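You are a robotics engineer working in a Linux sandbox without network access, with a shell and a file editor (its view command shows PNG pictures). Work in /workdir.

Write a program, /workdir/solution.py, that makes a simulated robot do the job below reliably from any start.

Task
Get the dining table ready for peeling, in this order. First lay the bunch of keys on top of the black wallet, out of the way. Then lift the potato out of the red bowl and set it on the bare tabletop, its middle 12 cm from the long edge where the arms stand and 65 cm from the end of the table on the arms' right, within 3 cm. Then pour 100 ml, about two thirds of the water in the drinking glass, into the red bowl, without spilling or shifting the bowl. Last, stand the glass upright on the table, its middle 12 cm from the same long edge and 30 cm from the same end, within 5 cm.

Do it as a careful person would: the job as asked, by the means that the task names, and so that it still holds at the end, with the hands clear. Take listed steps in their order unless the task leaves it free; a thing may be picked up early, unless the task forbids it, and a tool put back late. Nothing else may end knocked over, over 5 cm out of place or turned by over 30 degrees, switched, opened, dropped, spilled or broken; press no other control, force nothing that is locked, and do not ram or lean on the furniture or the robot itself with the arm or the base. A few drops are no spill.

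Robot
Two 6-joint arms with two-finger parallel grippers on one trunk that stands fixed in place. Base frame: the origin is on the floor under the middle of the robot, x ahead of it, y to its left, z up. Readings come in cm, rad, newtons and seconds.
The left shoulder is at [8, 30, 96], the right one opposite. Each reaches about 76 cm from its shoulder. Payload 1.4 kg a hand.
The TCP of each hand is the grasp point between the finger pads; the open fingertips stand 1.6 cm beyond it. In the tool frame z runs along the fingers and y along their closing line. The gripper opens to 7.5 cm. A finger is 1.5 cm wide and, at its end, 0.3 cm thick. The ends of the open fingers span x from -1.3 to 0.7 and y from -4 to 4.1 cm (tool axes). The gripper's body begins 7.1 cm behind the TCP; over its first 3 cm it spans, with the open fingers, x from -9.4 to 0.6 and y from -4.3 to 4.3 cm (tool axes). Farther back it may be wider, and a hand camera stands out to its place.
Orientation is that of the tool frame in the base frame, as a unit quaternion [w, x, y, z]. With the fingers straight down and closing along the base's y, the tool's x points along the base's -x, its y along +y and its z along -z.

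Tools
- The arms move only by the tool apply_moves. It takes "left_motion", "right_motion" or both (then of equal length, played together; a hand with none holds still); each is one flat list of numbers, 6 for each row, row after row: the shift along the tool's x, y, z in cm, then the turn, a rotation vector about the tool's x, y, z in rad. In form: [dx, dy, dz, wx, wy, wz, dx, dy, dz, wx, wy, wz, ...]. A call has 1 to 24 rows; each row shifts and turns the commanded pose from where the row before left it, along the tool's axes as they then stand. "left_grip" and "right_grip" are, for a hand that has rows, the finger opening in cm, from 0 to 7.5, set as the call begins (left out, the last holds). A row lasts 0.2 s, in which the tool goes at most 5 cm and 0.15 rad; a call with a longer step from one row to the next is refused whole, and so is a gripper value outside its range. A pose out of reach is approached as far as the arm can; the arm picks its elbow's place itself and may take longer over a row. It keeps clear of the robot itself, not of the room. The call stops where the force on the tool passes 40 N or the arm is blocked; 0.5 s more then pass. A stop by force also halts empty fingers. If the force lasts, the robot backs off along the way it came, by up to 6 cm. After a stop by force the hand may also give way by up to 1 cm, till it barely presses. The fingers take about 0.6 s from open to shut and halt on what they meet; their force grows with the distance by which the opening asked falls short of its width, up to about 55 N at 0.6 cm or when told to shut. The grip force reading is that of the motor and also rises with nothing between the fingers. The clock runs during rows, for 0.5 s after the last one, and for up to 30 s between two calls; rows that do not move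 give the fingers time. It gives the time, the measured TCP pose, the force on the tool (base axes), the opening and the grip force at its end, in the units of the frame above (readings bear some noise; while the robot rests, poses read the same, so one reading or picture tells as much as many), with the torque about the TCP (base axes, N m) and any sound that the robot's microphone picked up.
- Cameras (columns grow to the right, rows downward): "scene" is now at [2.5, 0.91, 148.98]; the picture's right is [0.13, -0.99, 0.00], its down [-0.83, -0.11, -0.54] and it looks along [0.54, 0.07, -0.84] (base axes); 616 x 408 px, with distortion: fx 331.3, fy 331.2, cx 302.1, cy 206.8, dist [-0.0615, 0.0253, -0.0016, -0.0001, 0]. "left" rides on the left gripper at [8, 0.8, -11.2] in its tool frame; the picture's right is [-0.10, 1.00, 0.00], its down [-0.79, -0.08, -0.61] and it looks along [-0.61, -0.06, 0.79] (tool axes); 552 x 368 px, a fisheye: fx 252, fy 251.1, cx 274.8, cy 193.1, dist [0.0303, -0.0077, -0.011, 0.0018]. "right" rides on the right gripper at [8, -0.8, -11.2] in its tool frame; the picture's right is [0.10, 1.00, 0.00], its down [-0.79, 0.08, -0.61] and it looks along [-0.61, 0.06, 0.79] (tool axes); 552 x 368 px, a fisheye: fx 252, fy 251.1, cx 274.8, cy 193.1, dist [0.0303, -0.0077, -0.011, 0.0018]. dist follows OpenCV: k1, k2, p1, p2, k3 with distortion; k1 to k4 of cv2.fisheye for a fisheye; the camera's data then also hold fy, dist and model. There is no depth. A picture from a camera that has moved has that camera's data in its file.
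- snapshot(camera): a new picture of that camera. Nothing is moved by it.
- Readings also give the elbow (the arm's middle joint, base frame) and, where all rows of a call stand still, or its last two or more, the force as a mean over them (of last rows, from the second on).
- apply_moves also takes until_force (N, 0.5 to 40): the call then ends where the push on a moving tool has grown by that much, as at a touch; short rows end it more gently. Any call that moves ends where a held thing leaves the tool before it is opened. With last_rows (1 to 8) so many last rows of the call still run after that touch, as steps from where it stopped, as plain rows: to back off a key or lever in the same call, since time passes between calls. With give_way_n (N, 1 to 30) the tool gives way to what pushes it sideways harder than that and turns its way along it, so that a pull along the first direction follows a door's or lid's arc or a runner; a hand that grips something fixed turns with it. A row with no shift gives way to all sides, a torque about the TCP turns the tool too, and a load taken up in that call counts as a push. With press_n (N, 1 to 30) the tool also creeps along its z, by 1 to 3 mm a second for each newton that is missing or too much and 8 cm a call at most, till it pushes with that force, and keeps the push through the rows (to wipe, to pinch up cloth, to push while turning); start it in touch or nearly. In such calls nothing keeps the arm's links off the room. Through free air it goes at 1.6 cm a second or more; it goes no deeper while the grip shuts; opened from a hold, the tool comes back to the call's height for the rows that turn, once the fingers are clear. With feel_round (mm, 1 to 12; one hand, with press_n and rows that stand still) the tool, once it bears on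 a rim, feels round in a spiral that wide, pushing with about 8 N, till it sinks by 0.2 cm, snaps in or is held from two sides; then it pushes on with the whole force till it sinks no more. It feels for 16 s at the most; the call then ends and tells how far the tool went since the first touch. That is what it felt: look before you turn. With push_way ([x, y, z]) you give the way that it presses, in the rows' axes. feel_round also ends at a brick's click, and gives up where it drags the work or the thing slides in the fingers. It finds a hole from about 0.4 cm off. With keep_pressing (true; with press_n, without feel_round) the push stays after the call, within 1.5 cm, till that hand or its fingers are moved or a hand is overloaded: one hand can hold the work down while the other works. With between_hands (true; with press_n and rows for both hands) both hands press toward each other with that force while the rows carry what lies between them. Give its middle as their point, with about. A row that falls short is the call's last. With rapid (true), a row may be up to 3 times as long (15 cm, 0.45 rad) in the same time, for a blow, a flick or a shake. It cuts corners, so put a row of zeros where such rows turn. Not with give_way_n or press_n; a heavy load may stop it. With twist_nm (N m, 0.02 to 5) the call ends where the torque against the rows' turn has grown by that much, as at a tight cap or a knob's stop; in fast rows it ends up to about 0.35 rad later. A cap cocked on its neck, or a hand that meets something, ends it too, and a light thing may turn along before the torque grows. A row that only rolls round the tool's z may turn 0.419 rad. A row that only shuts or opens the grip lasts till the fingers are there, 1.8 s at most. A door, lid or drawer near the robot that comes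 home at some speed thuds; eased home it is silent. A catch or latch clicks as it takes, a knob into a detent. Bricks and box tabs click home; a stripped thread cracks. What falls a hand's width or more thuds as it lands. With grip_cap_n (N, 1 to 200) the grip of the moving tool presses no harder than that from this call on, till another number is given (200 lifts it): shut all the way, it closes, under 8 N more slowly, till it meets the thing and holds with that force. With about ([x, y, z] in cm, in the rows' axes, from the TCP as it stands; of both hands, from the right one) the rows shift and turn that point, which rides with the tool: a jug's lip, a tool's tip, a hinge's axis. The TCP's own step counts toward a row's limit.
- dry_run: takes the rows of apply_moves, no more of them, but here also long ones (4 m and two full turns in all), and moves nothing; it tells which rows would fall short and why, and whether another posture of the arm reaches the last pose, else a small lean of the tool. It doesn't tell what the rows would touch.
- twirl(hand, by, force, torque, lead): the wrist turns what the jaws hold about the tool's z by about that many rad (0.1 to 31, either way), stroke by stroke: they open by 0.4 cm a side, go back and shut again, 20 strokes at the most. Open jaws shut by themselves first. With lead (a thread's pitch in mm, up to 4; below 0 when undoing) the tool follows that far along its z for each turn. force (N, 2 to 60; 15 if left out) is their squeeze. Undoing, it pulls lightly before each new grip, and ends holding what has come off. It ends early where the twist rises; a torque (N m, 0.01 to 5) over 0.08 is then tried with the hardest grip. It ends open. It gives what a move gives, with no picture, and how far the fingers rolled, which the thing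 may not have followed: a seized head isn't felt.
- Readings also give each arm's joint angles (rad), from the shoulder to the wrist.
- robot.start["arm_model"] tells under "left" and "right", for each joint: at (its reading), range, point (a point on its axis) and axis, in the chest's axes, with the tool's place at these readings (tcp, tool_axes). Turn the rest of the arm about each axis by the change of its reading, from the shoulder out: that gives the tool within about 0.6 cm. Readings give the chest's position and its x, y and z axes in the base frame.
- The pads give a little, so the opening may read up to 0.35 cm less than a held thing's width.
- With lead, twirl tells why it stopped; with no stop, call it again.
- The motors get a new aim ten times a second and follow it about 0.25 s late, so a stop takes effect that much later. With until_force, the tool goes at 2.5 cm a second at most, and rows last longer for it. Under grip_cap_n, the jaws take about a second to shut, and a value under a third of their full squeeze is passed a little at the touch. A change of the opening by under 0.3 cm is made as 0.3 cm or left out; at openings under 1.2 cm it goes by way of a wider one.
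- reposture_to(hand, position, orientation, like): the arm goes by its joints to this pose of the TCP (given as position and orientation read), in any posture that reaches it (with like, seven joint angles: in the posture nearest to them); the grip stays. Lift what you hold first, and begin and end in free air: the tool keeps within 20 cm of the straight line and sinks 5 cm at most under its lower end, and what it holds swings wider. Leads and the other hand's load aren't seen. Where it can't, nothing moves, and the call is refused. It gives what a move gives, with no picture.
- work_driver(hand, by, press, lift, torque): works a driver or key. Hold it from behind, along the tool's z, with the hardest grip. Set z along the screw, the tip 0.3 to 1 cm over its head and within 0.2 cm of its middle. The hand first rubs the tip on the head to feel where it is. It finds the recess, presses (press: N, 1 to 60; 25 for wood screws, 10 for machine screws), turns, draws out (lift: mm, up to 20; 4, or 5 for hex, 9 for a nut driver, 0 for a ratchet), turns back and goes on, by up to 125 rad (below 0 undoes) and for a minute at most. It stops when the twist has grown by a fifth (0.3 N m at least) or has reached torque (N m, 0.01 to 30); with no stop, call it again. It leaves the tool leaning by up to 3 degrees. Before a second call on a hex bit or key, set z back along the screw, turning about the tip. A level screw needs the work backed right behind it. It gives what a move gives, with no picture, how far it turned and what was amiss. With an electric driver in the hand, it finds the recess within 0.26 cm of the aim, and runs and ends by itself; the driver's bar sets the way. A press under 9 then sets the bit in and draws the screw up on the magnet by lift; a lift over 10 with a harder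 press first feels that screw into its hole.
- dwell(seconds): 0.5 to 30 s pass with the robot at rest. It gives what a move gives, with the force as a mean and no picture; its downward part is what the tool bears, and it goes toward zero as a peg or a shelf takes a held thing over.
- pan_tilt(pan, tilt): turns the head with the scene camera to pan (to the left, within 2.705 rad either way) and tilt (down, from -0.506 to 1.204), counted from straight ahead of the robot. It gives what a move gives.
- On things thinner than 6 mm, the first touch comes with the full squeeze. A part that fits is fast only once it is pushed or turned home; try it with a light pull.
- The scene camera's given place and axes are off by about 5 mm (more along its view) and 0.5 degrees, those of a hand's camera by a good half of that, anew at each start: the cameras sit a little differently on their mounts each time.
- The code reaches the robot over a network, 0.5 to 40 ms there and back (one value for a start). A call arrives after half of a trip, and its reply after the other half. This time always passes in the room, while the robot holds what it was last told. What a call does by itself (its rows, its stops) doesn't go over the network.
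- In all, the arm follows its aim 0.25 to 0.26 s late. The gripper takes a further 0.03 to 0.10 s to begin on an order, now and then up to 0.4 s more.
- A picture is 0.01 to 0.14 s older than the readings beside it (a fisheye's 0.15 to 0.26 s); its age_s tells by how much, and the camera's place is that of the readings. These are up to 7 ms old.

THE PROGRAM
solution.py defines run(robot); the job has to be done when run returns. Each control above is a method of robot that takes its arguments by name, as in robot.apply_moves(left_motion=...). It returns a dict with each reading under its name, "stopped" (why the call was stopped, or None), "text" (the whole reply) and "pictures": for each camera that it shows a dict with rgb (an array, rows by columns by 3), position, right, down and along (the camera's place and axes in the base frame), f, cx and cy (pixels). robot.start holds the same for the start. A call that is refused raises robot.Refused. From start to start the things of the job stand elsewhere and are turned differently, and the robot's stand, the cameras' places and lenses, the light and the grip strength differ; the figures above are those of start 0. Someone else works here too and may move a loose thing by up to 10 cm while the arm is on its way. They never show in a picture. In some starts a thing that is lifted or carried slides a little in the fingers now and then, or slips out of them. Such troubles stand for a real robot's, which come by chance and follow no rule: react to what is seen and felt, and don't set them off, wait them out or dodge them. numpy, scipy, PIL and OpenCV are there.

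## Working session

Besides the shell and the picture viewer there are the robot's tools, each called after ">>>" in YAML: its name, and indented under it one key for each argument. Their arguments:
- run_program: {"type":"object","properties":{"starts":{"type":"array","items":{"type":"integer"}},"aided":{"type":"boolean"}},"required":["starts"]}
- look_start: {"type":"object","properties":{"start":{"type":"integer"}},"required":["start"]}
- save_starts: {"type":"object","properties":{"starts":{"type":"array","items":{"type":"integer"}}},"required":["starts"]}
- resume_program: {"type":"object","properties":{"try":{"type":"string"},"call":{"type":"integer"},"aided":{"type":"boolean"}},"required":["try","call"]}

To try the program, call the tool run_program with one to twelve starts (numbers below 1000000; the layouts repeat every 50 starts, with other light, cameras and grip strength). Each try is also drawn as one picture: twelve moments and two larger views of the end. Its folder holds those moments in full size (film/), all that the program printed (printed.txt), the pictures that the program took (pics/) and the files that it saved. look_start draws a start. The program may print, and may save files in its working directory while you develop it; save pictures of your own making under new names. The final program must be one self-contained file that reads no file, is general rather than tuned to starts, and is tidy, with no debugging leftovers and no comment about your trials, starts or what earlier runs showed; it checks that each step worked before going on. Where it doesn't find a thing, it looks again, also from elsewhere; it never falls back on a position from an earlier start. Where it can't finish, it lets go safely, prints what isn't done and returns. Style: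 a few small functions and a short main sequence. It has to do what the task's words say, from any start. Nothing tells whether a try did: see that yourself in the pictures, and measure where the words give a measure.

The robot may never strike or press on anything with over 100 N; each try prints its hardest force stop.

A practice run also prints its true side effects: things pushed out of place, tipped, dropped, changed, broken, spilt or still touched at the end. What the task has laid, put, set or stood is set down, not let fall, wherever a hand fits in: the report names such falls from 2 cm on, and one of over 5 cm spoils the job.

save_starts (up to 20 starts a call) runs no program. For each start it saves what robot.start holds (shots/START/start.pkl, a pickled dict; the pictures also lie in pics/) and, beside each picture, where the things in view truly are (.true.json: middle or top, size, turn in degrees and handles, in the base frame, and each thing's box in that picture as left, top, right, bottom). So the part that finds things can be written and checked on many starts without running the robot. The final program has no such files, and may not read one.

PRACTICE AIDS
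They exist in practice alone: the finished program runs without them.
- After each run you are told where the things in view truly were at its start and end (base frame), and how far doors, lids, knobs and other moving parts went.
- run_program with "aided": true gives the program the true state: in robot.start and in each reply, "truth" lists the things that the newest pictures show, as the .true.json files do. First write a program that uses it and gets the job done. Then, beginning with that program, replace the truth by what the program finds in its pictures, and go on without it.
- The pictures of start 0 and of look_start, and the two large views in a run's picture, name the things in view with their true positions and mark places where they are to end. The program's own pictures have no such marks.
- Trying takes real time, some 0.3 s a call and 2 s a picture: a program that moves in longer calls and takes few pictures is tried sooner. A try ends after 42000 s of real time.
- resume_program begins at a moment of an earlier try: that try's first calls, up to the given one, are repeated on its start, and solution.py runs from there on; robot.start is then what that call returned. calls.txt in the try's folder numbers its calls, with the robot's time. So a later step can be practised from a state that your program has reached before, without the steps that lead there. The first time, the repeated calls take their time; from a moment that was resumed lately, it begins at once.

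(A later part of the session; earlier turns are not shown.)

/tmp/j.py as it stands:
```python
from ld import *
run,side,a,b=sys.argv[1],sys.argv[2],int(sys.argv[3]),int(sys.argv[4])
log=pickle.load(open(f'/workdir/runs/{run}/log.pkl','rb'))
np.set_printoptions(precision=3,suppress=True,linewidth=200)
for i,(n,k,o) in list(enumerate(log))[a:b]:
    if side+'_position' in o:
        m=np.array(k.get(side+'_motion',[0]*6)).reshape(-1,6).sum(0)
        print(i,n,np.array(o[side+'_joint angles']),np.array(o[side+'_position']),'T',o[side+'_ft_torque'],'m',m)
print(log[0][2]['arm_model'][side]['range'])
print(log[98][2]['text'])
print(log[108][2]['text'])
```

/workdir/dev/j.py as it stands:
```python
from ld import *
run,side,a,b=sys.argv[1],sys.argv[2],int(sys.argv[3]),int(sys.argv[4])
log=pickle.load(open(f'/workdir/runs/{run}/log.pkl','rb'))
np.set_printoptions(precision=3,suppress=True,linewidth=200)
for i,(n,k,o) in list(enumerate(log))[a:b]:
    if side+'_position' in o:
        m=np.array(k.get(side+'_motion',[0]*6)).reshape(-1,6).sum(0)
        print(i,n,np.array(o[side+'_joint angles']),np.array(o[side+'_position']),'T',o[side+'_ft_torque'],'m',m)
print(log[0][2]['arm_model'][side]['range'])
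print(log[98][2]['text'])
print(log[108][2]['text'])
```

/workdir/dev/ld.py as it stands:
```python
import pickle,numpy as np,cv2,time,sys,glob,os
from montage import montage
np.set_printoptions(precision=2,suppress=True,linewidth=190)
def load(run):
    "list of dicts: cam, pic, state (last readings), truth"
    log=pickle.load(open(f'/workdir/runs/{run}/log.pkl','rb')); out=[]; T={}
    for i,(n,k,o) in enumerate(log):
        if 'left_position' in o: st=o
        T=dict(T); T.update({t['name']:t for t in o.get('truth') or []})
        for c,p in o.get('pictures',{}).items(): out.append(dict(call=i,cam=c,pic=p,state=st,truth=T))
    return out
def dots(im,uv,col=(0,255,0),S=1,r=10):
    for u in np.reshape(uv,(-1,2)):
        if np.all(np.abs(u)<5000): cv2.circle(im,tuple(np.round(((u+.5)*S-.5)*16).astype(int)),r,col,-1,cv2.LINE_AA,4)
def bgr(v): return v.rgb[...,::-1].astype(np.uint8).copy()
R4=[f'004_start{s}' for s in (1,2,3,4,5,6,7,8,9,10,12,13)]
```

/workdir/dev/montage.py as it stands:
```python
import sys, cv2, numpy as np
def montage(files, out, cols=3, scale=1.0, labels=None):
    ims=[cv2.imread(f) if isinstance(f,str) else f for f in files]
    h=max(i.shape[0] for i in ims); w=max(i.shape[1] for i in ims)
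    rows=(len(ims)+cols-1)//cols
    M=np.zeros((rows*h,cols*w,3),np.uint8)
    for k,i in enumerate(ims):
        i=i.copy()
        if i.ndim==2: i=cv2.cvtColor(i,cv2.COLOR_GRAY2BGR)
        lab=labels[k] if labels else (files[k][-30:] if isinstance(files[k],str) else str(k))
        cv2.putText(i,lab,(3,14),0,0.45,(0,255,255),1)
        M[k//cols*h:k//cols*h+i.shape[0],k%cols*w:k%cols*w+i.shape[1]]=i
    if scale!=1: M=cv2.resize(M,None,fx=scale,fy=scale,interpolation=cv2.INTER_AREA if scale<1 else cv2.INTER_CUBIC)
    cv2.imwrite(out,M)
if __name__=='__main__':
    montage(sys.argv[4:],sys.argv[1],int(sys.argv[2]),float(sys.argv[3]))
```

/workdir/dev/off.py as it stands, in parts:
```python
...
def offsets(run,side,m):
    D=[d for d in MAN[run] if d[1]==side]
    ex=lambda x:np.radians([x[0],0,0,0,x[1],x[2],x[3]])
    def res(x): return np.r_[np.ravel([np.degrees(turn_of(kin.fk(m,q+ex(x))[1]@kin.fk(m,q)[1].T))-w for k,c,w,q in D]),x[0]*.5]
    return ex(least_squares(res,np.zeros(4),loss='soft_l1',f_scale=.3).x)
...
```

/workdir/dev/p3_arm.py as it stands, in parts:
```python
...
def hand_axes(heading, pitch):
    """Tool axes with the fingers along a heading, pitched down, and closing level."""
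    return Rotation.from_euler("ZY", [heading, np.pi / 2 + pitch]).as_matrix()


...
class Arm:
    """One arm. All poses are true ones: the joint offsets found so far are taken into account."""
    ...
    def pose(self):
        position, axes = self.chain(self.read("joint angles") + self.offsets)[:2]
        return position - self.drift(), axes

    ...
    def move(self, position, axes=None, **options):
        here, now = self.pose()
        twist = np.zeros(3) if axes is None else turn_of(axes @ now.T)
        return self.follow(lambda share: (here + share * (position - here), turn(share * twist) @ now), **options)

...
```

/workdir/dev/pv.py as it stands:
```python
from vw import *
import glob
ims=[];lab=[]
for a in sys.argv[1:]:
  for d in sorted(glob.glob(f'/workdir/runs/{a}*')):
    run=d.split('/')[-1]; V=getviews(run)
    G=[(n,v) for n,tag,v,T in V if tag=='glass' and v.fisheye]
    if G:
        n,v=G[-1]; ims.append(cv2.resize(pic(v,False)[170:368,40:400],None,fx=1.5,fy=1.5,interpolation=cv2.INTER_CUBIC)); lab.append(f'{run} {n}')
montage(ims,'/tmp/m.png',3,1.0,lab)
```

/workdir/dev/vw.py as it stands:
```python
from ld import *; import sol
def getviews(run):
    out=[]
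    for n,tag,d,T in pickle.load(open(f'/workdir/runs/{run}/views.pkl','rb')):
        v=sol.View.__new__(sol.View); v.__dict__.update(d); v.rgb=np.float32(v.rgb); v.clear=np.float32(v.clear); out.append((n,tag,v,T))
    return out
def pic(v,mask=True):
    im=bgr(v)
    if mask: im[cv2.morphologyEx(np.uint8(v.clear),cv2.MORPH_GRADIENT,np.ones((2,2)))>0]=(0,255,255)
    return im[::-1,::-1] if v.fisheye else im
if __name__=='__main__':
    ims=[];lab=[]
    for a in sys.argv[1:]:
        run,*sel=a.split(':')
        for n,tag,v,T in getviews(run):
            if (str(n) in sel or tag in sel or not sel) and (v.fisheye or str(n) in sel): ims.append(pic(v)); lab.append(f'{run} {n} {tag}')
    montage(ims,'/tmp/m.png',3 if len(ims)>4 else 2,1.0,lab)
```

```bash
cd /workdir/dev
cat > x1.py <<'E'
def run(robot):
    np.set_printoptions(precision=2,suppress=True,linewidth=170)
    a=Arm(robot,'right'); a.offsets[4]=np.radians(-4.4); a.offsets[6]=np.radians(3.3)
    def sh(tag):
        o=a.state; t=[(t['centre'],t['tilt']) for t in o.get('truth') or [] if t['name']=='glass']
        p,A=a.pose()
        print(tag,o['time'],o['right_joint angles'][1:5],p,'%.1f'%np.degrees(-np.arcsin(A[2,2])),'dz %.1f'%(t[0][0][2]-p[2]),o['stopped'])
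    def dw():
        a.state=robot.dwell(seconds=.62); sh('   dwell')
    dw()
    p,A=np.array([62,-38,90.]),hand_axes(-0.1,0.46)
    a.move(a.pose()[0]+[0,0,6],speed=5); sh('lift'); dw()
    a.move(p,A,speed=8)
    for x in (64,67,69,71,72,73,74):
        p[0]=x
        a.move(p,A,speed=2); sh('out'); dw()
        a.move(p+[0,0,3],A,speed=5); sh('up'); dw()
        a.move(p,A,speed=5); sh('down'); dw()
E
cat p1_see.py p2_things.py p3_arm.py x1.py > ../solution.py; python3 - <<'E'
import json,glob,pickle,numpy as np
for s in range(20):
    try: d=pickle.load(open(f'/workdir/shots/{s}/start.pkl','rb'))
    except Exception as e: print(s,e); continue
    T={}
    for f in glob.glob(f'/workdir/shots/{s}/**/*.true.json',recursive=True):
        j=json.load(open(f)); 
        for t in (j if isinstance(j,list) else j.get('things',[])): T[t['name']]=t
    def r(n,y): 
        return '%s %s r%.0f'%(n[:6],T[n]['centre'][:2],np.hypot(T[n]['centre'][0]-6,T[n]['centre'][1]-y)) if n in T else n[:6]+' ?'
    print(s,T.get('dining table',{}).get('top'),r('glass',-30),r('bowl',-30),r('bunch of keys',30),r('wallet',30))
E
```

```text
0 [92.0, 10.0, 79.0] glass [68.0, -39.2] r63 bowl [66.0, -13.0] r62 bunch  [55.2, 14.4] r52 wallet [69.0, 33.9] r63
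1 [87.0, 10.0, 79.0] glass [53.1, -31.7] r47 bowl [61.0, -13.0] r58 bunch  [65.5, 7.4] r64 wallet [51.3, 37.5] r46
2 [87.0, 10.0, 79.0] glass [63.7, -35.4] r58 bowl [61.0, -13.0] r58 bunch  [67.7, 23.8] r62 wallet [54.6, 31.0] r49
3 [87.0, 5.0, 79.0] glass [62.7, -44.4] r58 bowl [61.0, -18.0] r56 bunch  [67.5, 13.4] r64 wallet [64.9, 35.5] r59
4 [87.0, 5.0, 79.0] glass [53.8, -43.0] r50 bowl [61.0, -18.0] r56 bunch  [49.0, 6.7] r49 wallet [56.0, 26.7] r50
5 [87.0, 5.0, 79.0] glass [57.0, -40.4] r52 bowl [61.0, -18.0] r56 bunch  [66.0, 9.8] r63 wallet [53.2, 14.8] r50
6 [87.0, 0.0, 79.0] glass [55.9, -53.3] r55 bowl [61.0, -23.0] r55 bunch  [66.3, 0.8] r67 wallet [55.9, 29.2] r50
7 [87.0, 5.0, 79.0] glass [60.4, -51.1] r58 bowl [61.0, -18.0] r56 bunch  [51.8, 5.6] r52 wallet [53.4, 24.4] r48
8 [92.0, 0.0, 79.0] glass [58.6, -40.4] r54 bowl [66.0, -23.0] r60 bunch  [55.9, -3.7] r60 wallet [57.2, 33.2] r51
9 [87.0, 10.0, 79.0] glass [72.3, -38.8] r67 bowl [61.0, -13.0] r58 bunch  [62.6, 18.4] r58 wallet [56.4, 31.8] r50
10 [87.0, 10.0, 79.0] glass [66.2, -30.0] r60 bowl [61.0, -13.0] r58 bunch  [48.9, 10.3] r47 wallet [64.0, 34.7] r58
11 [87.0, 10.0, 79.0] glass [68.1, -40.5] r63 bowl [61.0, -13.0] r58 bunch  [63.2, 12.1] r60 wallet [61.0, 36.4] r55
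12 [92.0, 5.0, 79.0] glass [74.3, -34.9] r68 bowl [66.0, -18.0] r61 bunch  [58.8, 16.9] r54 wallet [71.1, 28.3] r65
13 [87.0, 5.0, 79.0] glass [50.8, -46.6] r48 bowl [61.0, -18.0] r56 bunch  [63.9, 13.4] r60 wallet [60.5, 28.3] r55
14 [87.0, 5.0, 79.0] glass [64.2, -31.4] r58 bowl [61.0, -18.0] r56 bunch  [57.6, 0.2] r60 wallet [61.3, 20.2] r56
15 [87.0, 10.0, 79.0] glass [62.4, -38.3] r57 bowl [61.0, -13.0] r58 bunch  [54.1, 5.4] r54 wallet [61.5, 17.8] r57
16 [87.0, 5.0, 79.0] glass [50.1, -44.4] r46 bowl [61.0, -18.0] r56 bunch  [56.1, 2.2] r57 wallet [56.5, 33.3] r51
17 [87.0, 5.0, 79.0] glass [63.6, -41.3] r59 bowl [61.0, -18.0] r56 bunch  [65.7, 2.8] r66 wallet [61.7, 24.2] r56
18 [92.0, 0.0, 79.0] glass [63.3, -55.1] r63 bowl [66.0, -23.0] r60 bunch  [63.4, 15.2] r59 wallet [67.5, 31.2] r62
19 [87.0, 10.0, 79.0] glass [54.1, -34.0] r48 bowl [61.0, -13.0] r58 bunch  [53.2, 16.7] r49 wallet [53.0, 40.7] r48
```

>>> resume_program:
  try: "022_start13"
  call: 98
  aided: true

```text
start 13: the program ran to its end; ended at 214 s after 46 calls; force stops 0; side effects: glass is still touched; picture: runs/029_start13/film.png
truly, at the start (base frame, cm): bunch of keys middle [63.9, 13.4, 79.3], turned -101.0 degrees; wallet middle [60.5, 28.3, 79.9], turned -76.0 degrees; potato middle [61.0, -18.0, 81.7], turned 180.0 degrees; dining table top [87.0, 5.0, 79.0], turned -180.0 degrees; glass middle [50.8, -46.6, 84.5], turned 167.0 degrees; bowl middle [61.0, -18.0, 82.0], turned -180.0 degrees; charging plug middle [79.8, 25.4, 79.4], turned -108.0 degrees
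truly, at the end (base frame, cm): bunch of keys middle [60.6, 27.4, 81.1], turned -76.0 degrees; wallet middle [60.5, 28.3, 79.9], turned -76.0 degrees; potato middle [57.4, -0.2, 81.2], turned -144.0 degrees; dining table top [87.0, 5.0, 79.0], turned -180.0 degrees; glass middle [73.7, -37.6, 90.9], turned -178.0 degrees; bowl middle [61.0, -18.0, 82.0], turned 180.0 degrees
 0.1 None
   dwell 179.1 [0.791, 0.0, 1.412, -0.091] [ 67.27 -37.93  90.5 ] 26.6 dz 0.1 None
out 180.6 [0.86, 0.0, 1.304, -0.065] [ 69.04 -38.15  90.34] 25.8 dz -0.0 None
   dwell 181.7 [0.86, 0.0, 1.304, -0.065] [ 69.04 -38.15  90.34] 25.8 dz -0.0 None
up 182.9 [0.826, 0.0, 1.279, 0.014] [ 68.66 -37.83  92.03] 27.0 dz -0.0 None
   dwell 184.0 [0.826, 0.0, 1.278, 0.014] [ 68.68 -37.84  92.07] 26.9 dz -0.1 None
down 185.1 [0.867, 0.0, 1.278, -0.038] [ 69.2  -38.19  90.49] 26.3 dz 0.0 None
   dwell 186.2 [0.867, 0.0, 1.278, -0.038] [ 69.2  -38.19  90.49] 26.3 dz 0.0 None
out 187.8 [0.946, 0.0, 1.138, 0.017] [ 71.07 -38.01  90.44] 26.0 dz 0.1 None
   dwell 188.9 [0.946, 0.0, 1.138, 0.017] [ 71.07 -38.01  90.44] 26.0 dz 0.1 None
up 190.0 [0.916, 0.0, 1.114, 0.089] [ 70.67 -37.92  92.04] 27.0 dz -0.0 None
   dwell 191.1 [0.916, 0.0, 1.112, 0.089] [ 70.71 -37.92  92.13] 26.9 dz -0.1 None
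down 192.2 [0.949, 0.0, 1.114, 0.04] [ 71.22 -38.05  90.84] 26.1 dz 0.1 None
   dwell 193.3 [0.949, 0.0, 1.114, 0.04] [ 71.22 -38.05  90.84] 26.1 dz 0.1 None
out 194.5 [1.004, 0.0, 1.037, 0.065] [ 72.16 -37.8   90.12] 26.3 dz -0.0 None
   dwell 195.6 [1.004, 0.0, 1.037, 0.065] [ 72.16 -37.8   90.12] 26.3 dz -0.0 None
up 196.7 [0.967, 0.0, 1.025, 0.126] [ 71.67 -38.03  91.91] 26.9 dz -0.1 None
   dwell 197.8 [0.967, 0.0, 1.025, 0.124] [ 71.7  -38.04  91.95] 26.8 dz -0.2 None
down 198.8 [0.997, 0.0, 1.021, 0.075] [ 72.33 -38.15  91.1 ] 25.5 dz 0.0 None
   dwell 199.9 [0.997, 0.0, 1.023, 0.075] [ 72.31 -38.01  91.01] 25.6 dz 0.1 None
out 201.2 [1.047, 0.0, 0.953, 0.112] [ 72.86 -37.94  90.05] 26.6 dz -0.0 None
   dwell 202.3 [1.049, 0.0, 0.948, 0.112] [ 72.95 -37.95  90.13] 26.4 dz -0.0 None
up 203.4 [1.045, 0.0, 0.887, 0.202] [ 72.77 -37.99  91.36] 27.9 dz -0.2 None
   dwell 204.6 [1.045, 0.0, 0.887, 0.202] [ 72.77 -37.99  91.36] 27.9 dz -0.1 None
down 205.5 [1.038, 0.0, 0.932, 0.108] [ 73.36 -37.98  91.67] 24.6 dz -0.1 None
   dwell 206.6 [1.038, 0.0, 0.932, 0.108] [ 73.36 -37.98  91.67] 24.6 dz -0.1 None
out 208.1 [1.114, 0.0, 0.822, 0.171] [ 74.02 -38.02  90.18] 26.3 dz -0.1 None
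   dwell 209.2 [1.114, 0.0, 0.822, 0.171] [ 74.02 -38.02  90.18] 26.3 dz -0.1 None
up 210.4 [1.094, 0.0, 0.785, 0.244] [ 73.67 -38.11  91.77] 27.2 dz -0.3 None
   dwell 211.5 [1.094, 0.0, 0.785, 0.244] [ 73.67 -38.11  91.77] 27.2 dz -0.3 None
down 212.4 [1.117, 0.0, 0.777, 0.202] [ 74.34 -37.86  91.38] 25.7 dz -0.1 None
   dwell 213.5 [1.124, 0.0, 0.775, 0.204] [ 74.31 -37.9   90.95] 26.1 dz -0.0 None
```

```bash
cd /workdir/dev; cat ../runs/029_start13/printed.txt
```

```text
   dwell 158.9 [0.438, 0.0, 2.201, -0.501] [ 50.69 -46.72  86.4 ] 28.1 dz 0.1 None
lift 160.8 [0.253, 0.0, 2.143, -0.278] [ 50.4  -46.61  93.09] 26.9 dz 0.0 None
   dwell 161.9 [0.253, 0.0, 2.143, -0.278] [ 50.4  -46.61  93.09] 26.9 dz 0.0 None
out 166.0 [0.684, 0.0, 1.62, -0.194] [ 64.06 -38.21  90.14] 26.5 dz 0.1 None
   dwell 167.1 [0.684, 0.0, 1.62, -0.194] [ 64.06 -38.21  90.14] 26.5 dz 0.1 None
up 168.2 [0.634, 0.0, 1.602, -0.12] [ 63.73 -37.83  92.37] 26.8 dz 0.0 None
   dwell 169.3 [0.634, 0.0, 1.599, -0.119] [ 63.79 -37.84  92.48] 26.7 dz 0.0 None
down 170.5 [0.684, 0.0, 1.602, -0.178] [ 64.3  -38.21  90.58] 26.4 dz 0.1 None
   dwell 171.6 [0.682, 0.0, 1.602, -0.178] [ 64.31 -38.21  90.7 ] 26.2 dz -0.1 None
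out 173.5 [0.787, 0.0, 1.449, -0.134] [ 67.01 -37.96  90.01] 26.0 dz 0.1 None
   dwell 174.6 [0.787, 0.0, 1.449, -0.134] [ 67.01 -37.96  90.01] 26.0 dz 0.1 None
up 175.8 [0.742, 0.0, 1.412, -0.038] [ 66.72 -37.99  92.48] 26.8 dz -0.1 None
   dwell 176.9 [0.744, 0.0, 1.412, -0.038] [ 66.71 -37.99  92.35] 26.9 dz 0.0 None
down 178.0 [0.791, 0.0, 1.412, -0.091] [ 67.27 -37.93  90.5 ] 26.6 dz 0.1 None
   dwell 179.1 [0.791, 0.0, 1.412, -0.091] [ 67.27 -37.93  90.5 ] 26.6 dz 0.1 None
out 180.6 [0.86, 0.0, 1.304, -0.065] [ 69.04 -38.15  90.34] 25.8 dz -0.0 None
   dwell 181.7 [0.86, 0.0, 1.304, -0.065] [ 69.04 -38.15  90.34] 25.8 dz -0.0 None
up 182.9 [0.826, 0.0, 1.279, 0.014] [ 68.66 -37.83  92.03] 27.0 dz -0.0 None
   dwell 184.0 [0.826, 0.0, 1.278, 0.014] [ 68.68 -37.84  92.07] 26.9 dz -0.1 None
down 185.1 [0.867, 0.0, 1.278, -0.038] [ 69.2  -38.19  90.49] 26.3 dz 0.0 None
   dwell 186.2 [0.867, 0.0, 1.278, -0.038] [ 69.2  -38.19  90.49] 26.3 dz 0.0 None
out 187.8 [0.946, 0.0, 1.138, 0.017] [ 71.07 -38.01  90.44] 26.0 dz 0.1 None
   dwell 188.9 [0.946, 0.0, 1.138, 0.017] [ 71.07 -38.01  90.44] 26.0 dz 0.1 None
up 190.0 [0.916, 0.0, 1.114, 0.089] [ 70.67 -37.92  92.04] 27.0 dz -0.0 None
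   dwell 191.1 [0.916, 0.0, 1.112, 0.089] [ 70.71 -37.92  92.13] 26.9 dz -0.1 None
down 192.2 [0.949, 0.0, 1.114, 0.04] [ 71.22 -38.05  90.84] 26.1 dz 0.1 None
   dwell 193.3 [0.949, 0.0, 1.114, 0.04] [ 71.22 -38.05  90.84] 26.1 dz 0.1 None
out 194.5 [1.004, 0.0, 1.037, 0.065] [ 72.16 -37.8   90.12] 26.3 dz -0.0 None
   dwell 195.6 [1.004, 0.0, 1.037, 0.065] [ 72.16 -37.8   90.12] 26.3 dz -0.0 None
up 196.7 [0.967, 0.0, 1.025, 0.126] [ 71.67 -38.03  91.91] 26.9 dz -0.1 None
   dwell 197.8 [0.967, 0.0, 1.025, 0.124] [ 71.7  -38.04  91.95] 26.8 dz -0.2 None
down 198.8 [0.997, 0.0, 1.021, 0.075] [ 72.33 -38.15  91.1 ] 25.5 dz 0.0 None
   dwell 199.9 [0.997, 0.0, 1.023, 0.075] [ 72.31 -38.01  91.01] 25.6 dz 0.1 None
out 201.2 [1.047, 0.0, 0.953, 0.112] [ 72.86 -37.94  90.05] 26.6 dz -0.0 None
   dwell 202.3 [1.049, 0.0, 0.948, 0.112] [ 72.95 -37.95  90.13] 26.4 dz -0.0 None
up 203.4 [1.045, 0.0, 0.887, 0.202] [ 72.77 -37.99  91.36] 27.9 dz -0.2 None
   dwell 204.6 [1.045, 0.0, 0.887, 0.202] [ 72.77 -37.99  91.36] 27.9 dz -0.1 None
down 205.5 [1.038, 0.0, 0.932, 0.108] [ 73.36 -37.98  91.67] 24.6 dz -0.1 None
   dwell 206.6 [1.038, 0.0, 0.932, 0.108] [ 73.36 -37.98  91.67] 24.6 dz -0.1 None
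out 208.1 [1.114, 0.0, 0.822, 0.171] [ 74.02 -38.02  90.18] 26.3 dz -0.1 None
   dwell 209.2 [1.114, 0.0, 0.822, 0.171] [ 74.02 -38.02  90.18] 26.3 dz -0.1 None
up 210.4 [1.094, 0.0, 0.785, 0.244] [ 73.67 -38.11  91.77] 27.2 dz -0.3 None
   dwell 211.5 [1.094, 0.0, 0.785, 0.244] [ 73.67 -38.11  91.77] 27.2 dz -0.3 None
down 212.4 [1.117, 0.0, 0.777, 0.202] [ 74.34 -37.86  91.38] 25.7 dz -0.1 None
   dwell 213.5 [1.124, 0.0, 0.775, 0.204] [ 74.31 -37.9   90.95] 26.1 dz -0.0 None
```

```bash
cd /workdir/runs; grep -h "hand bowl" 018*/printed.txt 022*/printed.txt | awk '{$1=$1};1' ; grep -h "hand wallet" 018*/printed.txt 022*/printed.txt| awk '{$1=$1};1'; cd ../dev; cat > el.py <<'E'
from ld import *
for a in sys.argv[1:]:
  for d in sorted(glob.glob(f'/workdir/runs/{a}*/log.pkl')):
    log=pickle.load(open(d,'rb')); out=[]
    for s in ('left','right'):
        e=[(o[s+'_joint angles'][3],i,o[s+'_width']) for i,(n,k,o) in enumerate(log) if s+'_width' in o]
        out.append((s,min(e)))
    print(d.split('/')[-2],out)
E
python3 el.py 018 022
```

```text
63 hand bowl q 0.83 [ 0.51 -0.1 -0.29 3.69] at [ 66.51 -13.1 ]
84 hand bowl q 0.81 [ 0.14 0.29 -0.11 -1.82] at [ 66.14 -12.71]
105 hand bowl q 0.84 [ 0.39 0.16 -0.31 7.19] at [ 66.39 -12.84]
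142 hand bowl q 0.85 [ 0.58 0.89 -0.01 6.47] at [ 66.58 -12.11]
63 hand bowl q 0.83 [ 0.2 0.19 -0.12 -7. ] at [ 61.2 -12.81]
100 hand bowl q 0.85 [ 0.56 0.55 -0.05 -0.85] at [ 61.56 -12.45]
62 hand bowl q 0.89 [ 0.28 0.13 -0.15 0.89] at [ 61.28 -17.87]
100 hand bowl q 0.92 [0.38 0.33 0.04 5.19] at [ 61.38 -17.67]
63 hand bowl q 0.87 [ 0.15 0.09 0.01 -3.32] at [ 61.15 -17.91]
194 hand bowl q 0.92 [ 0.26 0.22 -0.21 17.66] at [ 63.06 -20.58]
87 hand bowl q 0.80 [ 0.28 -0.25 -0.15 3.28] at [ 61.28 -18.25]
125 hand bowl q 0.87 [ 0.67 0.31 -0.17 5.88] at [ 61.67 -17.69]
103 hand bowl q 0.87 [ 0.44 -0.42 -0.2 -1.8 ] at [ 61.44 -23.42]
144 hand bowl q 0.87 [ 0.84 0.67 0.01 -1.88] at [ 61.84 -22.33]
63 hand bowl q 0.87 [ 0.33 0.1 -0.3 -3.76] at [ 61.33 -12.9 ]
106 hand bowl q 0.87 [ 0.57 0.71 -0.13 -7.78] at [ 61.57 -12.29]
62 hand bowl q 0.84 [-0.26 0.08 0.18 -8.81] at [ 60.74 -12.92]
101 hand bowl q 0.88 [ 0.22 0.58 0.03 -0. ] at [ 61.12 -12.32]
63 hand bowl q 0.81 [ 0.18 0.21 -0.1 -2.63] at [ 66.18 -17.79]
110 hand bowl q 0.52 [ 6.76 4.08 -0.23 -2.68] at [ 72.76 -13.92]
113 hand bowl q 0.47 [ 10.27 5.35 -0.24 -13.6 ] at [ 76.27 -12.65]
116 hand bowl q 0.49 [12.24 7.08 -0.14 -0.3 ] at [ 78.24 -10.92]
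63 hand bowl q 0.85 [ 0.55 0.01 -0.22 7.57] at [ 61.55 -17.99]
102 hand bowl q 0.90 [ 0.49 0.4 -0.16 -11.28] at [ 61.49 -17.6 ]
63 hand bowl q 0.83 [0.01 0.29 0.1 3.47] at [ 61.01 -17.71]
103 hand bowl q 0.90 [ 0.22 0.39 0.15 10.05] at [ 61.22 -17.61]
102 hand bowl q 0.84 [0.07 0.09 0.05 1.79] at [ 61.07 -17.91]
143 hand bowl q 0.89 [ 0.23 0.55 -0.17 4.8 ] at [ 61.13 -17.55]
62 hand bowl q 0.86 [ 0.08 -0.2 0.01 -2.59] at [ 66.08 -23.2 ]
101 hand bowl q 0.92 [ 0.33 0.43 -0.05 8.56] at [ 66.33 -22.57]
56 hand bowl q 0.84 [ 0.04 0.14 -0.02 -13.32] at [ 61.04 -12.86]
96 hand bowl q 0.86 [0.29 0.65 0.04 4.34] at [ 61.29 -12.35]
40 hand wallet q 0.58 [ 0.55 0.03 -0.24 0.81] at [69.55 33.93]
41 hand wallet q 0.58 [ 0.87 -0.06 -0.38 1.06] at [55.47 30.94]
40 hand wallet q 0.57 [ 0.68 -0.14 -0.18 0.86] at [65.58 35.36]
40 hand wallet q 0.54 [ 0.75 0.31 -0.65 -0.07] at [56.75 27.01]
64 hand wallet q 0.58 [ 0.33 -0.2 -0.29 0.13] at [53.53 14.6 ]
81 hand wallet q 0.56 [ 0.24 -0.05 -0.34 1.54] at [56.14 29.15]
40 hand wallet q 0.59 [ 0.47 0.3 -0.25 -0.76] at [64.47 35. ]
40 hand wallet q 0.61 [ 0.47 0.16 -0.22 2.28] at [61.47 36.56]
40 hand wallet q 0.62 [ 0.9 -0.04 -0.23 2.01] at [72. 28.26]
40 hand wallet q 0.58 [ 0.07 0.04 -0.07 -0.87] at [60.57 28.34]
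40 hand wallet q 0.53 [ 0.46 0.31 -0. 1.09] at [61.76 20.51]
80 hand wallet q 0.57 [ 1.07 0.03 -0.61 -3.12] at [54.47 24.43]
40 hand wallet q 0.60 [ 0.85 0.47 -0.47 0.33] at [58.05 33.67]
018_start0 [('left', (1.162, 48, 7.49)), ('right', (0.592, 119, 7.45))]
018_start2 [('left', (0.609, 26, 7.5)), ('right', (0.782, 69, 5.46))]
018_start3 [('left', (1.03, 30, 7.51)), ('right', (1.229, 69, 5.51))]
018_start4 [('left', (1.358, 1, 7.49)), ('right', (0.407, 134, 7.45))]
018_start5 [('left', (0.552, 40, 7.51)), ('right', (1.25, 94, 5.58))]
018_start6 [('left', (0.794, 40, 7.48)), ('right', (1.358, 3, 7.51))]
022_start10 [('left', (1.347, 1, 7.49)), ('right', (0.976, 70, 5.54))]
022_start11 [('left', (1.337, 1, 7.51)), ('right', (0.93, 69, 5.57))]
022_start12 [('left', (0.976, 48, 7.5)), ('right', (0.602, 82, 7.47))]
022_start13 [('left', (1.353, 1, 7.51)), ('right', (1.143, 70, 5.56))]
022_start14 [('left', (1.222, 37, 4.39)), ('right', (1.176, 70, 5.58))]
022_start7 [('left', (1.339, 1, 7.49)), ('right', (0.883, 109, 5.57))]
022_start8 [('left', (1.225, 36, 2.46)), ('right', (0.908, 69, 5.58))]
022_start9 [('left', (1.346, 1, 7.5)), ('right', (1.018, 63, 5.59))]
```

```bash
cd /workdir/dev; grep -h "tip " ../runs/018*/printed.txt ../runs/022*/printed.txt; python3 j.py 018_start0 right 143 165 | head -20;  python3 j.py 022_start8 right 102 122 | head -18; python3 j.py 022_start9 right 82 97 | head -12
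```

```text
147 tip 75.9 -> 75.1 [0.84 0.08 0.84] [0.29 1.1 ]
105 tip 75.8 -> 74.7 [1.06 0.17 1.14] [0.31 1.1 ]
105 tip 76.4 -> 75.2 [1.05 0.22 0.98] [0.22 1.1 ]
199 tip 76.2 -> 75.1 [1.03 0.04 0.89] [0.16 1.1 ]
130 tip 76.2 -> 75.2 [0.98 0.01 0.85] [0.22 1.1 ]
150 tip 76.7 -> 75.7 [1.19 0.08 0.87] [0.14 1.1 ]
111 tip 77.0 -> 76.0 [0.98 0.11 0.95] [0.31 1.1 ]
106 tip 76.0 -> 74.9 [0.87 0.05 0.82] [0.31 1.1 ]
108 tip 76.0 -> 75.0 [ 0.96 -0.01  0.87] [0.22 1.1 ]
109 tip 76.8 -> 75.6 [ 0.91 -0.04  0.59] [0.22 1.1 ]
148 tip 76.9 -> 75.6 [ 0.84 -0.06  0.9 ] [0.22 1.1 ]
106 tip 76.0 -> 75.1 [1.13 0.21 0.94] [0.12 1.1 ]
101 tip 76.2 -> 75.3 [0.98 0.1  0.7 ] [0.31 1.1 ]
143 apply_moves [ 0.028  0.504  0.     1.841 -0.321  1.482 -0.07 ] [ 62.04 -27.28  91.79] T [0.05, -0.12, -0.03] m [-4.944 -0.162 -2.21   0.    -0.     0.   ]
144 apply_moves [ 0.084  0.607  0.     1.656 -0.234  1.395 -0.108] [ 64.8  -22.64  92.16] T [0.03, -0.08, 0.01] m [-0.359  4.047  3.664 -0.145  0.018 -0.052]
145 apply_moves [ 0.237  0.688  0.     1.379  0.15   1.829 -0.515] [ 64.99 -22.29  93.17] T [0.1, -0.06, 0.01] m [-0.805  0.015 -0.294  0.246  0.293 -0.497]
146 apply_moves [ 0.239  0.703  0.     1.361  0.168  1.843 -0.52 ] [ 65.05 -22.4   92.81] T [0.07, -0.07, 0.03] m [ 0.408  0.247  0.223  0.002  0.021 -0.003]
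147 apply_moves [ 0.394  1.     0.     1.     0.333  2.361 -0.922] [ 66.11 -20.48  92.16] T [0.07, 0.04, 0.06] m [-1.101  2.155  0.537  0.265  0.322 -0.549]
148 dwell [ 0.394  1.     0.     1.     0.333  2.361 -0.922] [ 66.11 -20.47  92.17] T [0.1, 0.08, 0.02] m [0 0 0 0 0 0]
149 apply_moves [ 0.087  0.607  0.     1.676 -0.241  1.415 -0.105] [ 64.43 -22.74  91.41] T [-0.11, 0.11, -0.05] m [ 4.536 -1.978 -0.068 -0.514 -0.571  1.075]
150 apply_moves [ 0.087  0.599  0.     1.674 -0.216  1.415 -0.099] [ 64.15 -22.71  91.6 ] T [-0.03, -0.06, -0.05] m [-2.312 -0.079 -0.949  0.002 -0.017 -0.003]
151 apply_moves [ 0.086  0.578  0.     1.651 -0.195  1.41  -0.108] [ 64.48 -22.78  93.28] T [-0.04, -0.01, 0.07] m [-1.172 -0.135 -0.295  0.002 -0.015 -0.017]
152 apply_moves [ 0.002  0.501  0.     1.805 -0.283  1.56  -0.007] [ 62.57 -29.75  92.76] T [-0.02, -0.01, 0.04] m [ 2.321 -6.629 -2.507  0.238  0.     0.14 ]
153 dwell [ 0.002  0.501  0.     1.806 -0.283  1.56  -0.007] [ 62.56 -29.76  92.75] T [-0.01, 0.01, 0.06] m [0 0 0 0 0 0]
155 apply_moves [ 0.007  0.62   0.     1.862 -0.464  1.571 -0.009] [ 62.86 -29.71  87.47] T [0.02, 0.11, 0.04] m [ 6.277  0.167  2.87   0.     0.02  -0.015]
156 apply_moves [ 0.002  0.627  0.     1.885 -0.492  1.56  -0.01 ] [ 62.49 -29.78  86.69] T [0.05, 0.11, 0.02] m [ 0.651 -0.165 -0.092 -0.008  0.005  0.001]
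157 apply_moves [ 0.003  0.651  0.     1.887 -0.513  1.569 -0.01 ] [ 62.56 -29.79  85.78] T [0.07, 0.1, 0.03] m [ 0.913  0.047  0.434  0.009  0.003 -0.003]
158 apply_moves [ 0.003  0.693  0.     1.887 -0.572  1.562 -0.01 ] [ 62.94 -29.71  84.69] T [0.05, 0.16, -0.01] m [ 1.564  0.274  0.746 -0.014 -0.002 -0.001]
159 apply_moves [ 0.003  0.689  0.     1.887 -0.571  1.56  -0.012] [ 62.96 -29.72  84.8 ] T [-0.02, -0.04, -0.11] m [-1.165 -0.012 -0.389  0.    -0.011 -0.   ]
160 apply_moves [ 0.003  0.689  0.     1.887 -0.595  1.56  -0.012] [ 63.25 -29.67  85.27] T [0.01, 0.07, -0.02] m [0. 0. 0. 0. 0. 0.]
161 apply_moves [ 0.007  0.391  0.     2.325 -0.763  1.562 -0.012] [ 54.3  -29.6   87.53] T [-0.02, 0.02, 0.0] m [ 2.118  0.276 -9.188  0.    -0.01  -0.   ]
162 apply_moves [ 0.005  0.391  0.     2.325 -0.764  1.562 -0.012] [ 54.3  -29.62  87.52] T [-0.03, 0.04, -0.01] m [0. 0. 0. 0. 0. 0.]
163 apply_moves [ 0.003  0.141  0.     1.944  0.253  1.564 -0.005] [ 50.28 -29.74  95.49] T [-0.04, -0.07, 0.01] m [-5.039 -0.172 -7.256  0.006  0.387  0.017]
102 apply_moves [-0.133  0.463  0.     1.909 -0.328  1.492 -0.058] [ 60.14 -36.13  91.31] T [0.04, -0.1, -0.02] m [-5.037 -0.116 -2.366  0.001 -0.021 -0.002]
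103 apply_moves [-0.093  0.518  0.     1.806 -0.278  1.396 -0.105] [ 62.23 -32.77  91.72] T [0.05, -0.01, -0.07] m [-0.012  3.443  2.362 -0.143  0.018 -0.065]
104 apply_moves [ 0.072  0.586  0.     1.541  0.105  1.836 -0.532] [ 62.62 -32.42  93.06] T [0.09, -0.03, 0.04] m [-1.354  0.181 -0.517  0.247  0.295 -0.514]
105 apply_moves [ 0.079  0.595  0.     1.532  0.122  1.857 -0.517] [ 62.41 -32.34  92.7 ] T [0.02, -0.06, 0.07] m [0.297 0.378 0.09  0.004 0.027 0.016]
106 apply_moves [ 0.248  0.899  0.     1.166  0.302  2.386 -0.899] [ 64.33 -30.11  92.51] T [0.11, -0.04, 0.04] m [-1.545  1.958  0.388  0.27   0.323 -0.559]
107 dwell [ 0.248  0.899  0.     1.166  0.302  2.386 -0.899] [ 64.33 -30.1   92.51] T [0.08, 0.01, 0.03] m [0 0 0 0 0 0]
108 apply_moves [-0.087  0.511  0.     1.829 -0.274  1.424 -0.11 ] [ 61.61 -32.87  91.07] T [-0.04, 0.07, -0.02] m [ 5.674 -1.93   0.4   -0.525 -0.568  1.078]
109 apply_moves [-0.091  0.489  0.     1.826 -0.225  1.415 -0.106] [ 61.06 -32.85  91.5 ] T [0.0, -0.03, -0.04] m [-2.541 -0.1   -1.104  0.002 -0.021 -0.003]
110 apply_moves [-0.086  0.482  0.     1.808 -0.229  1.424 -0.11 ] [ 61.64 -32.77  92.64] T [0.08, 0.07, 0.02] m [-1.255  0.121  0.087  0.011 -0.026 -0.022]
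111 apply_moves [-0.173  0.534  0.     1.731 -0.237  1.569 -0.01 ] [ 62.87 -39.89  93.08] T [-0.02, 0.05, 0.03] m [ 0.887 -7.272  1.642  0.231  0.014  0.15 ]
112 dwell [-0.171  0.536  0.     1.731 -0.237  1.569 -0.01 ] [ 62.87 -39.9   93.07] T [-0.04, 0.02, 0.02] m [0 0 0 0 0 0]
114 apply_moves [-0.166  0.672  0.     1.778 -0.415  1.58  -0.01 ] [ 63.35 -39.82  86.88] T [0.03, 0.1, 0.07] m [ 6.099  0.457  2.676 -0.001  0.014 -0.004]
115 apply_moves [-0.169  0.67   0.     1.803 -0.421  1.578 -0.002] [ 62.71 -39.83  86.13] T [-0.03, 0.05, 0.02] m [-0.601 -0.366 -0.785 -0.003 -0.014  0.005]
116 apply_moves [-0.171  0.66   0.     1.812 -0.429  1.574 -0.01 ] [ 62.69 -39.88  86.64] T [0.07, 0.15, -0.12] m [-0.44   0.031 -0.195 -0.002 -0.01  -0.017]
117 apply_moves [-0.166  0.672  0.     1.817 -0.461  1.576 -0.01 ] [ 62.85 -39.7   86.22] T [0.01, 0.08, 0.03] m [ 2.048  0.322  0.889  0.004  0.019 -0.002]
118 apply_moves [-0.173  0.728  0.     1.82  -0.532  1.583 -0.01 ] [ 63.12 -40.15  84.43] T [0.04, -0.02, -0.05] m [ 2.328 -0.523  1.022  0.009  0.014  0.006]
119 apply_moves [-0.171  0.719  0.     1.812 -0.494  1.581 -0.01 ] [ 62.93 -40.06  84.49] T [0.0, -0.1, -0.03] m [-2.471 -0.039 -0.715  0.    -0.021  0.   ]
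120 apply_moves [-0.171  0.709  0.     1.812 -0.51   1.583 -0.01 ] [ 63.3  -40.12  85.35] T [0.03, 0.11, 0.0] m [0. 0. 0. 0. 0. 0.]
82 apply_moves [-0.131  0.637  0.     1.801 -0.433  1.58   0.024] [ 63.56 -37.57  88.29] T [-0.05, 0.07, -0.02] m [ 4.206  0.138  7.124 -0.008 -0.313  0.005]
83 dwell [-0.129  0.639  0.     1.801 -0.433  1.58   0.024] [ 63.55 -37.56  88.24] T [-0.01, 0.06, -0.06] m [0 0 0 0 0 0]
85 apply_moves [-0.126  0.803  0.     1.662 -0.45   1.592  0.031] [ 66.37 -37.82  84.78] T [-0.12, -0.07, -0.02] m [ 1.198 -0.047  4.17   0.012 -0.006  0.009]
86 apply_moves [-0.127  0.997  0.     1.272 -0.257  1.587  0.03 ] [ 72.09 -38.63  84.9 ] T [0.03, -0.1, -0.05] m [-2.312  0.07   4.964 -0.009  0.011 -0.011]
87 apply_moves [-0.127  0.997  0.     1.264 -0.25   1.588  0.024] [ 72.21 -38.64  85.15] T [0.04, 0.0, -0.04] m [0. 0. 0. 0. 0. 0.]
88 apply_moves [-0.129  0.976  0.     1.255 -0.178  1.585  0.024] [ 71.56 -38.68  85.45] T [-0.09, -0.18, -0.09] m [-3.575  0.052 -1.477 -0.    -0.021  0.   ]
89 apply_moves [-0.126  0.965  0.     1.255 -0.148  1.59   0.023] [ 71.31 -38.44  85.62] T [0.02, -0.14, -0.01] m [-2.505  0.181 -0.398  0.006 -0.054 -0.001]
90 apply_moves [-0.124  0.949  0.     1.253 -0.164  1.588  0.024] [ 71.76 -38.45  87.07] T [0.0, -0.05, 0.03] m [-2.252 -0.074 -0.101 -0.006 -0.061  0.007]
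91 apply_moves [-0.131  0.949  0.     1.243 -0.187  1.587  0.023] [ 72.23 -38.82  87.89] T [-0.03, 0.04, -0.04] m [-0.271 -0.455  0.345  0.006 -0.019  0.003]
92 dwell [-0.131  0.948  0.     1.243 -0.187  1.587  0.023] [ 72.23 -38.83  87.91] T [-0.03, 0.04, -0.03] m [0 0 0 0 0 0]
94 apply_moves [ 0.019  0.506  0.     2.11  -0.611  1.482 -0.051] [ 58.16 -27.78  86.87] T [0.02, 0.06, -0.04] m [  6.572  11.499 -13.294  -0.256   0.012  -0.124]
95 dwell [ 0.019  0.506  0.     2.11  -0.611  1.482 -0.051] [ 58.15 -27.78  86.86] T [0.04, 0.09, 0.0] m [0 0 0 0 0 0]
```

```bash
cd /workdir/dev; python3 pv.py 022
```

```text
(no output)
```

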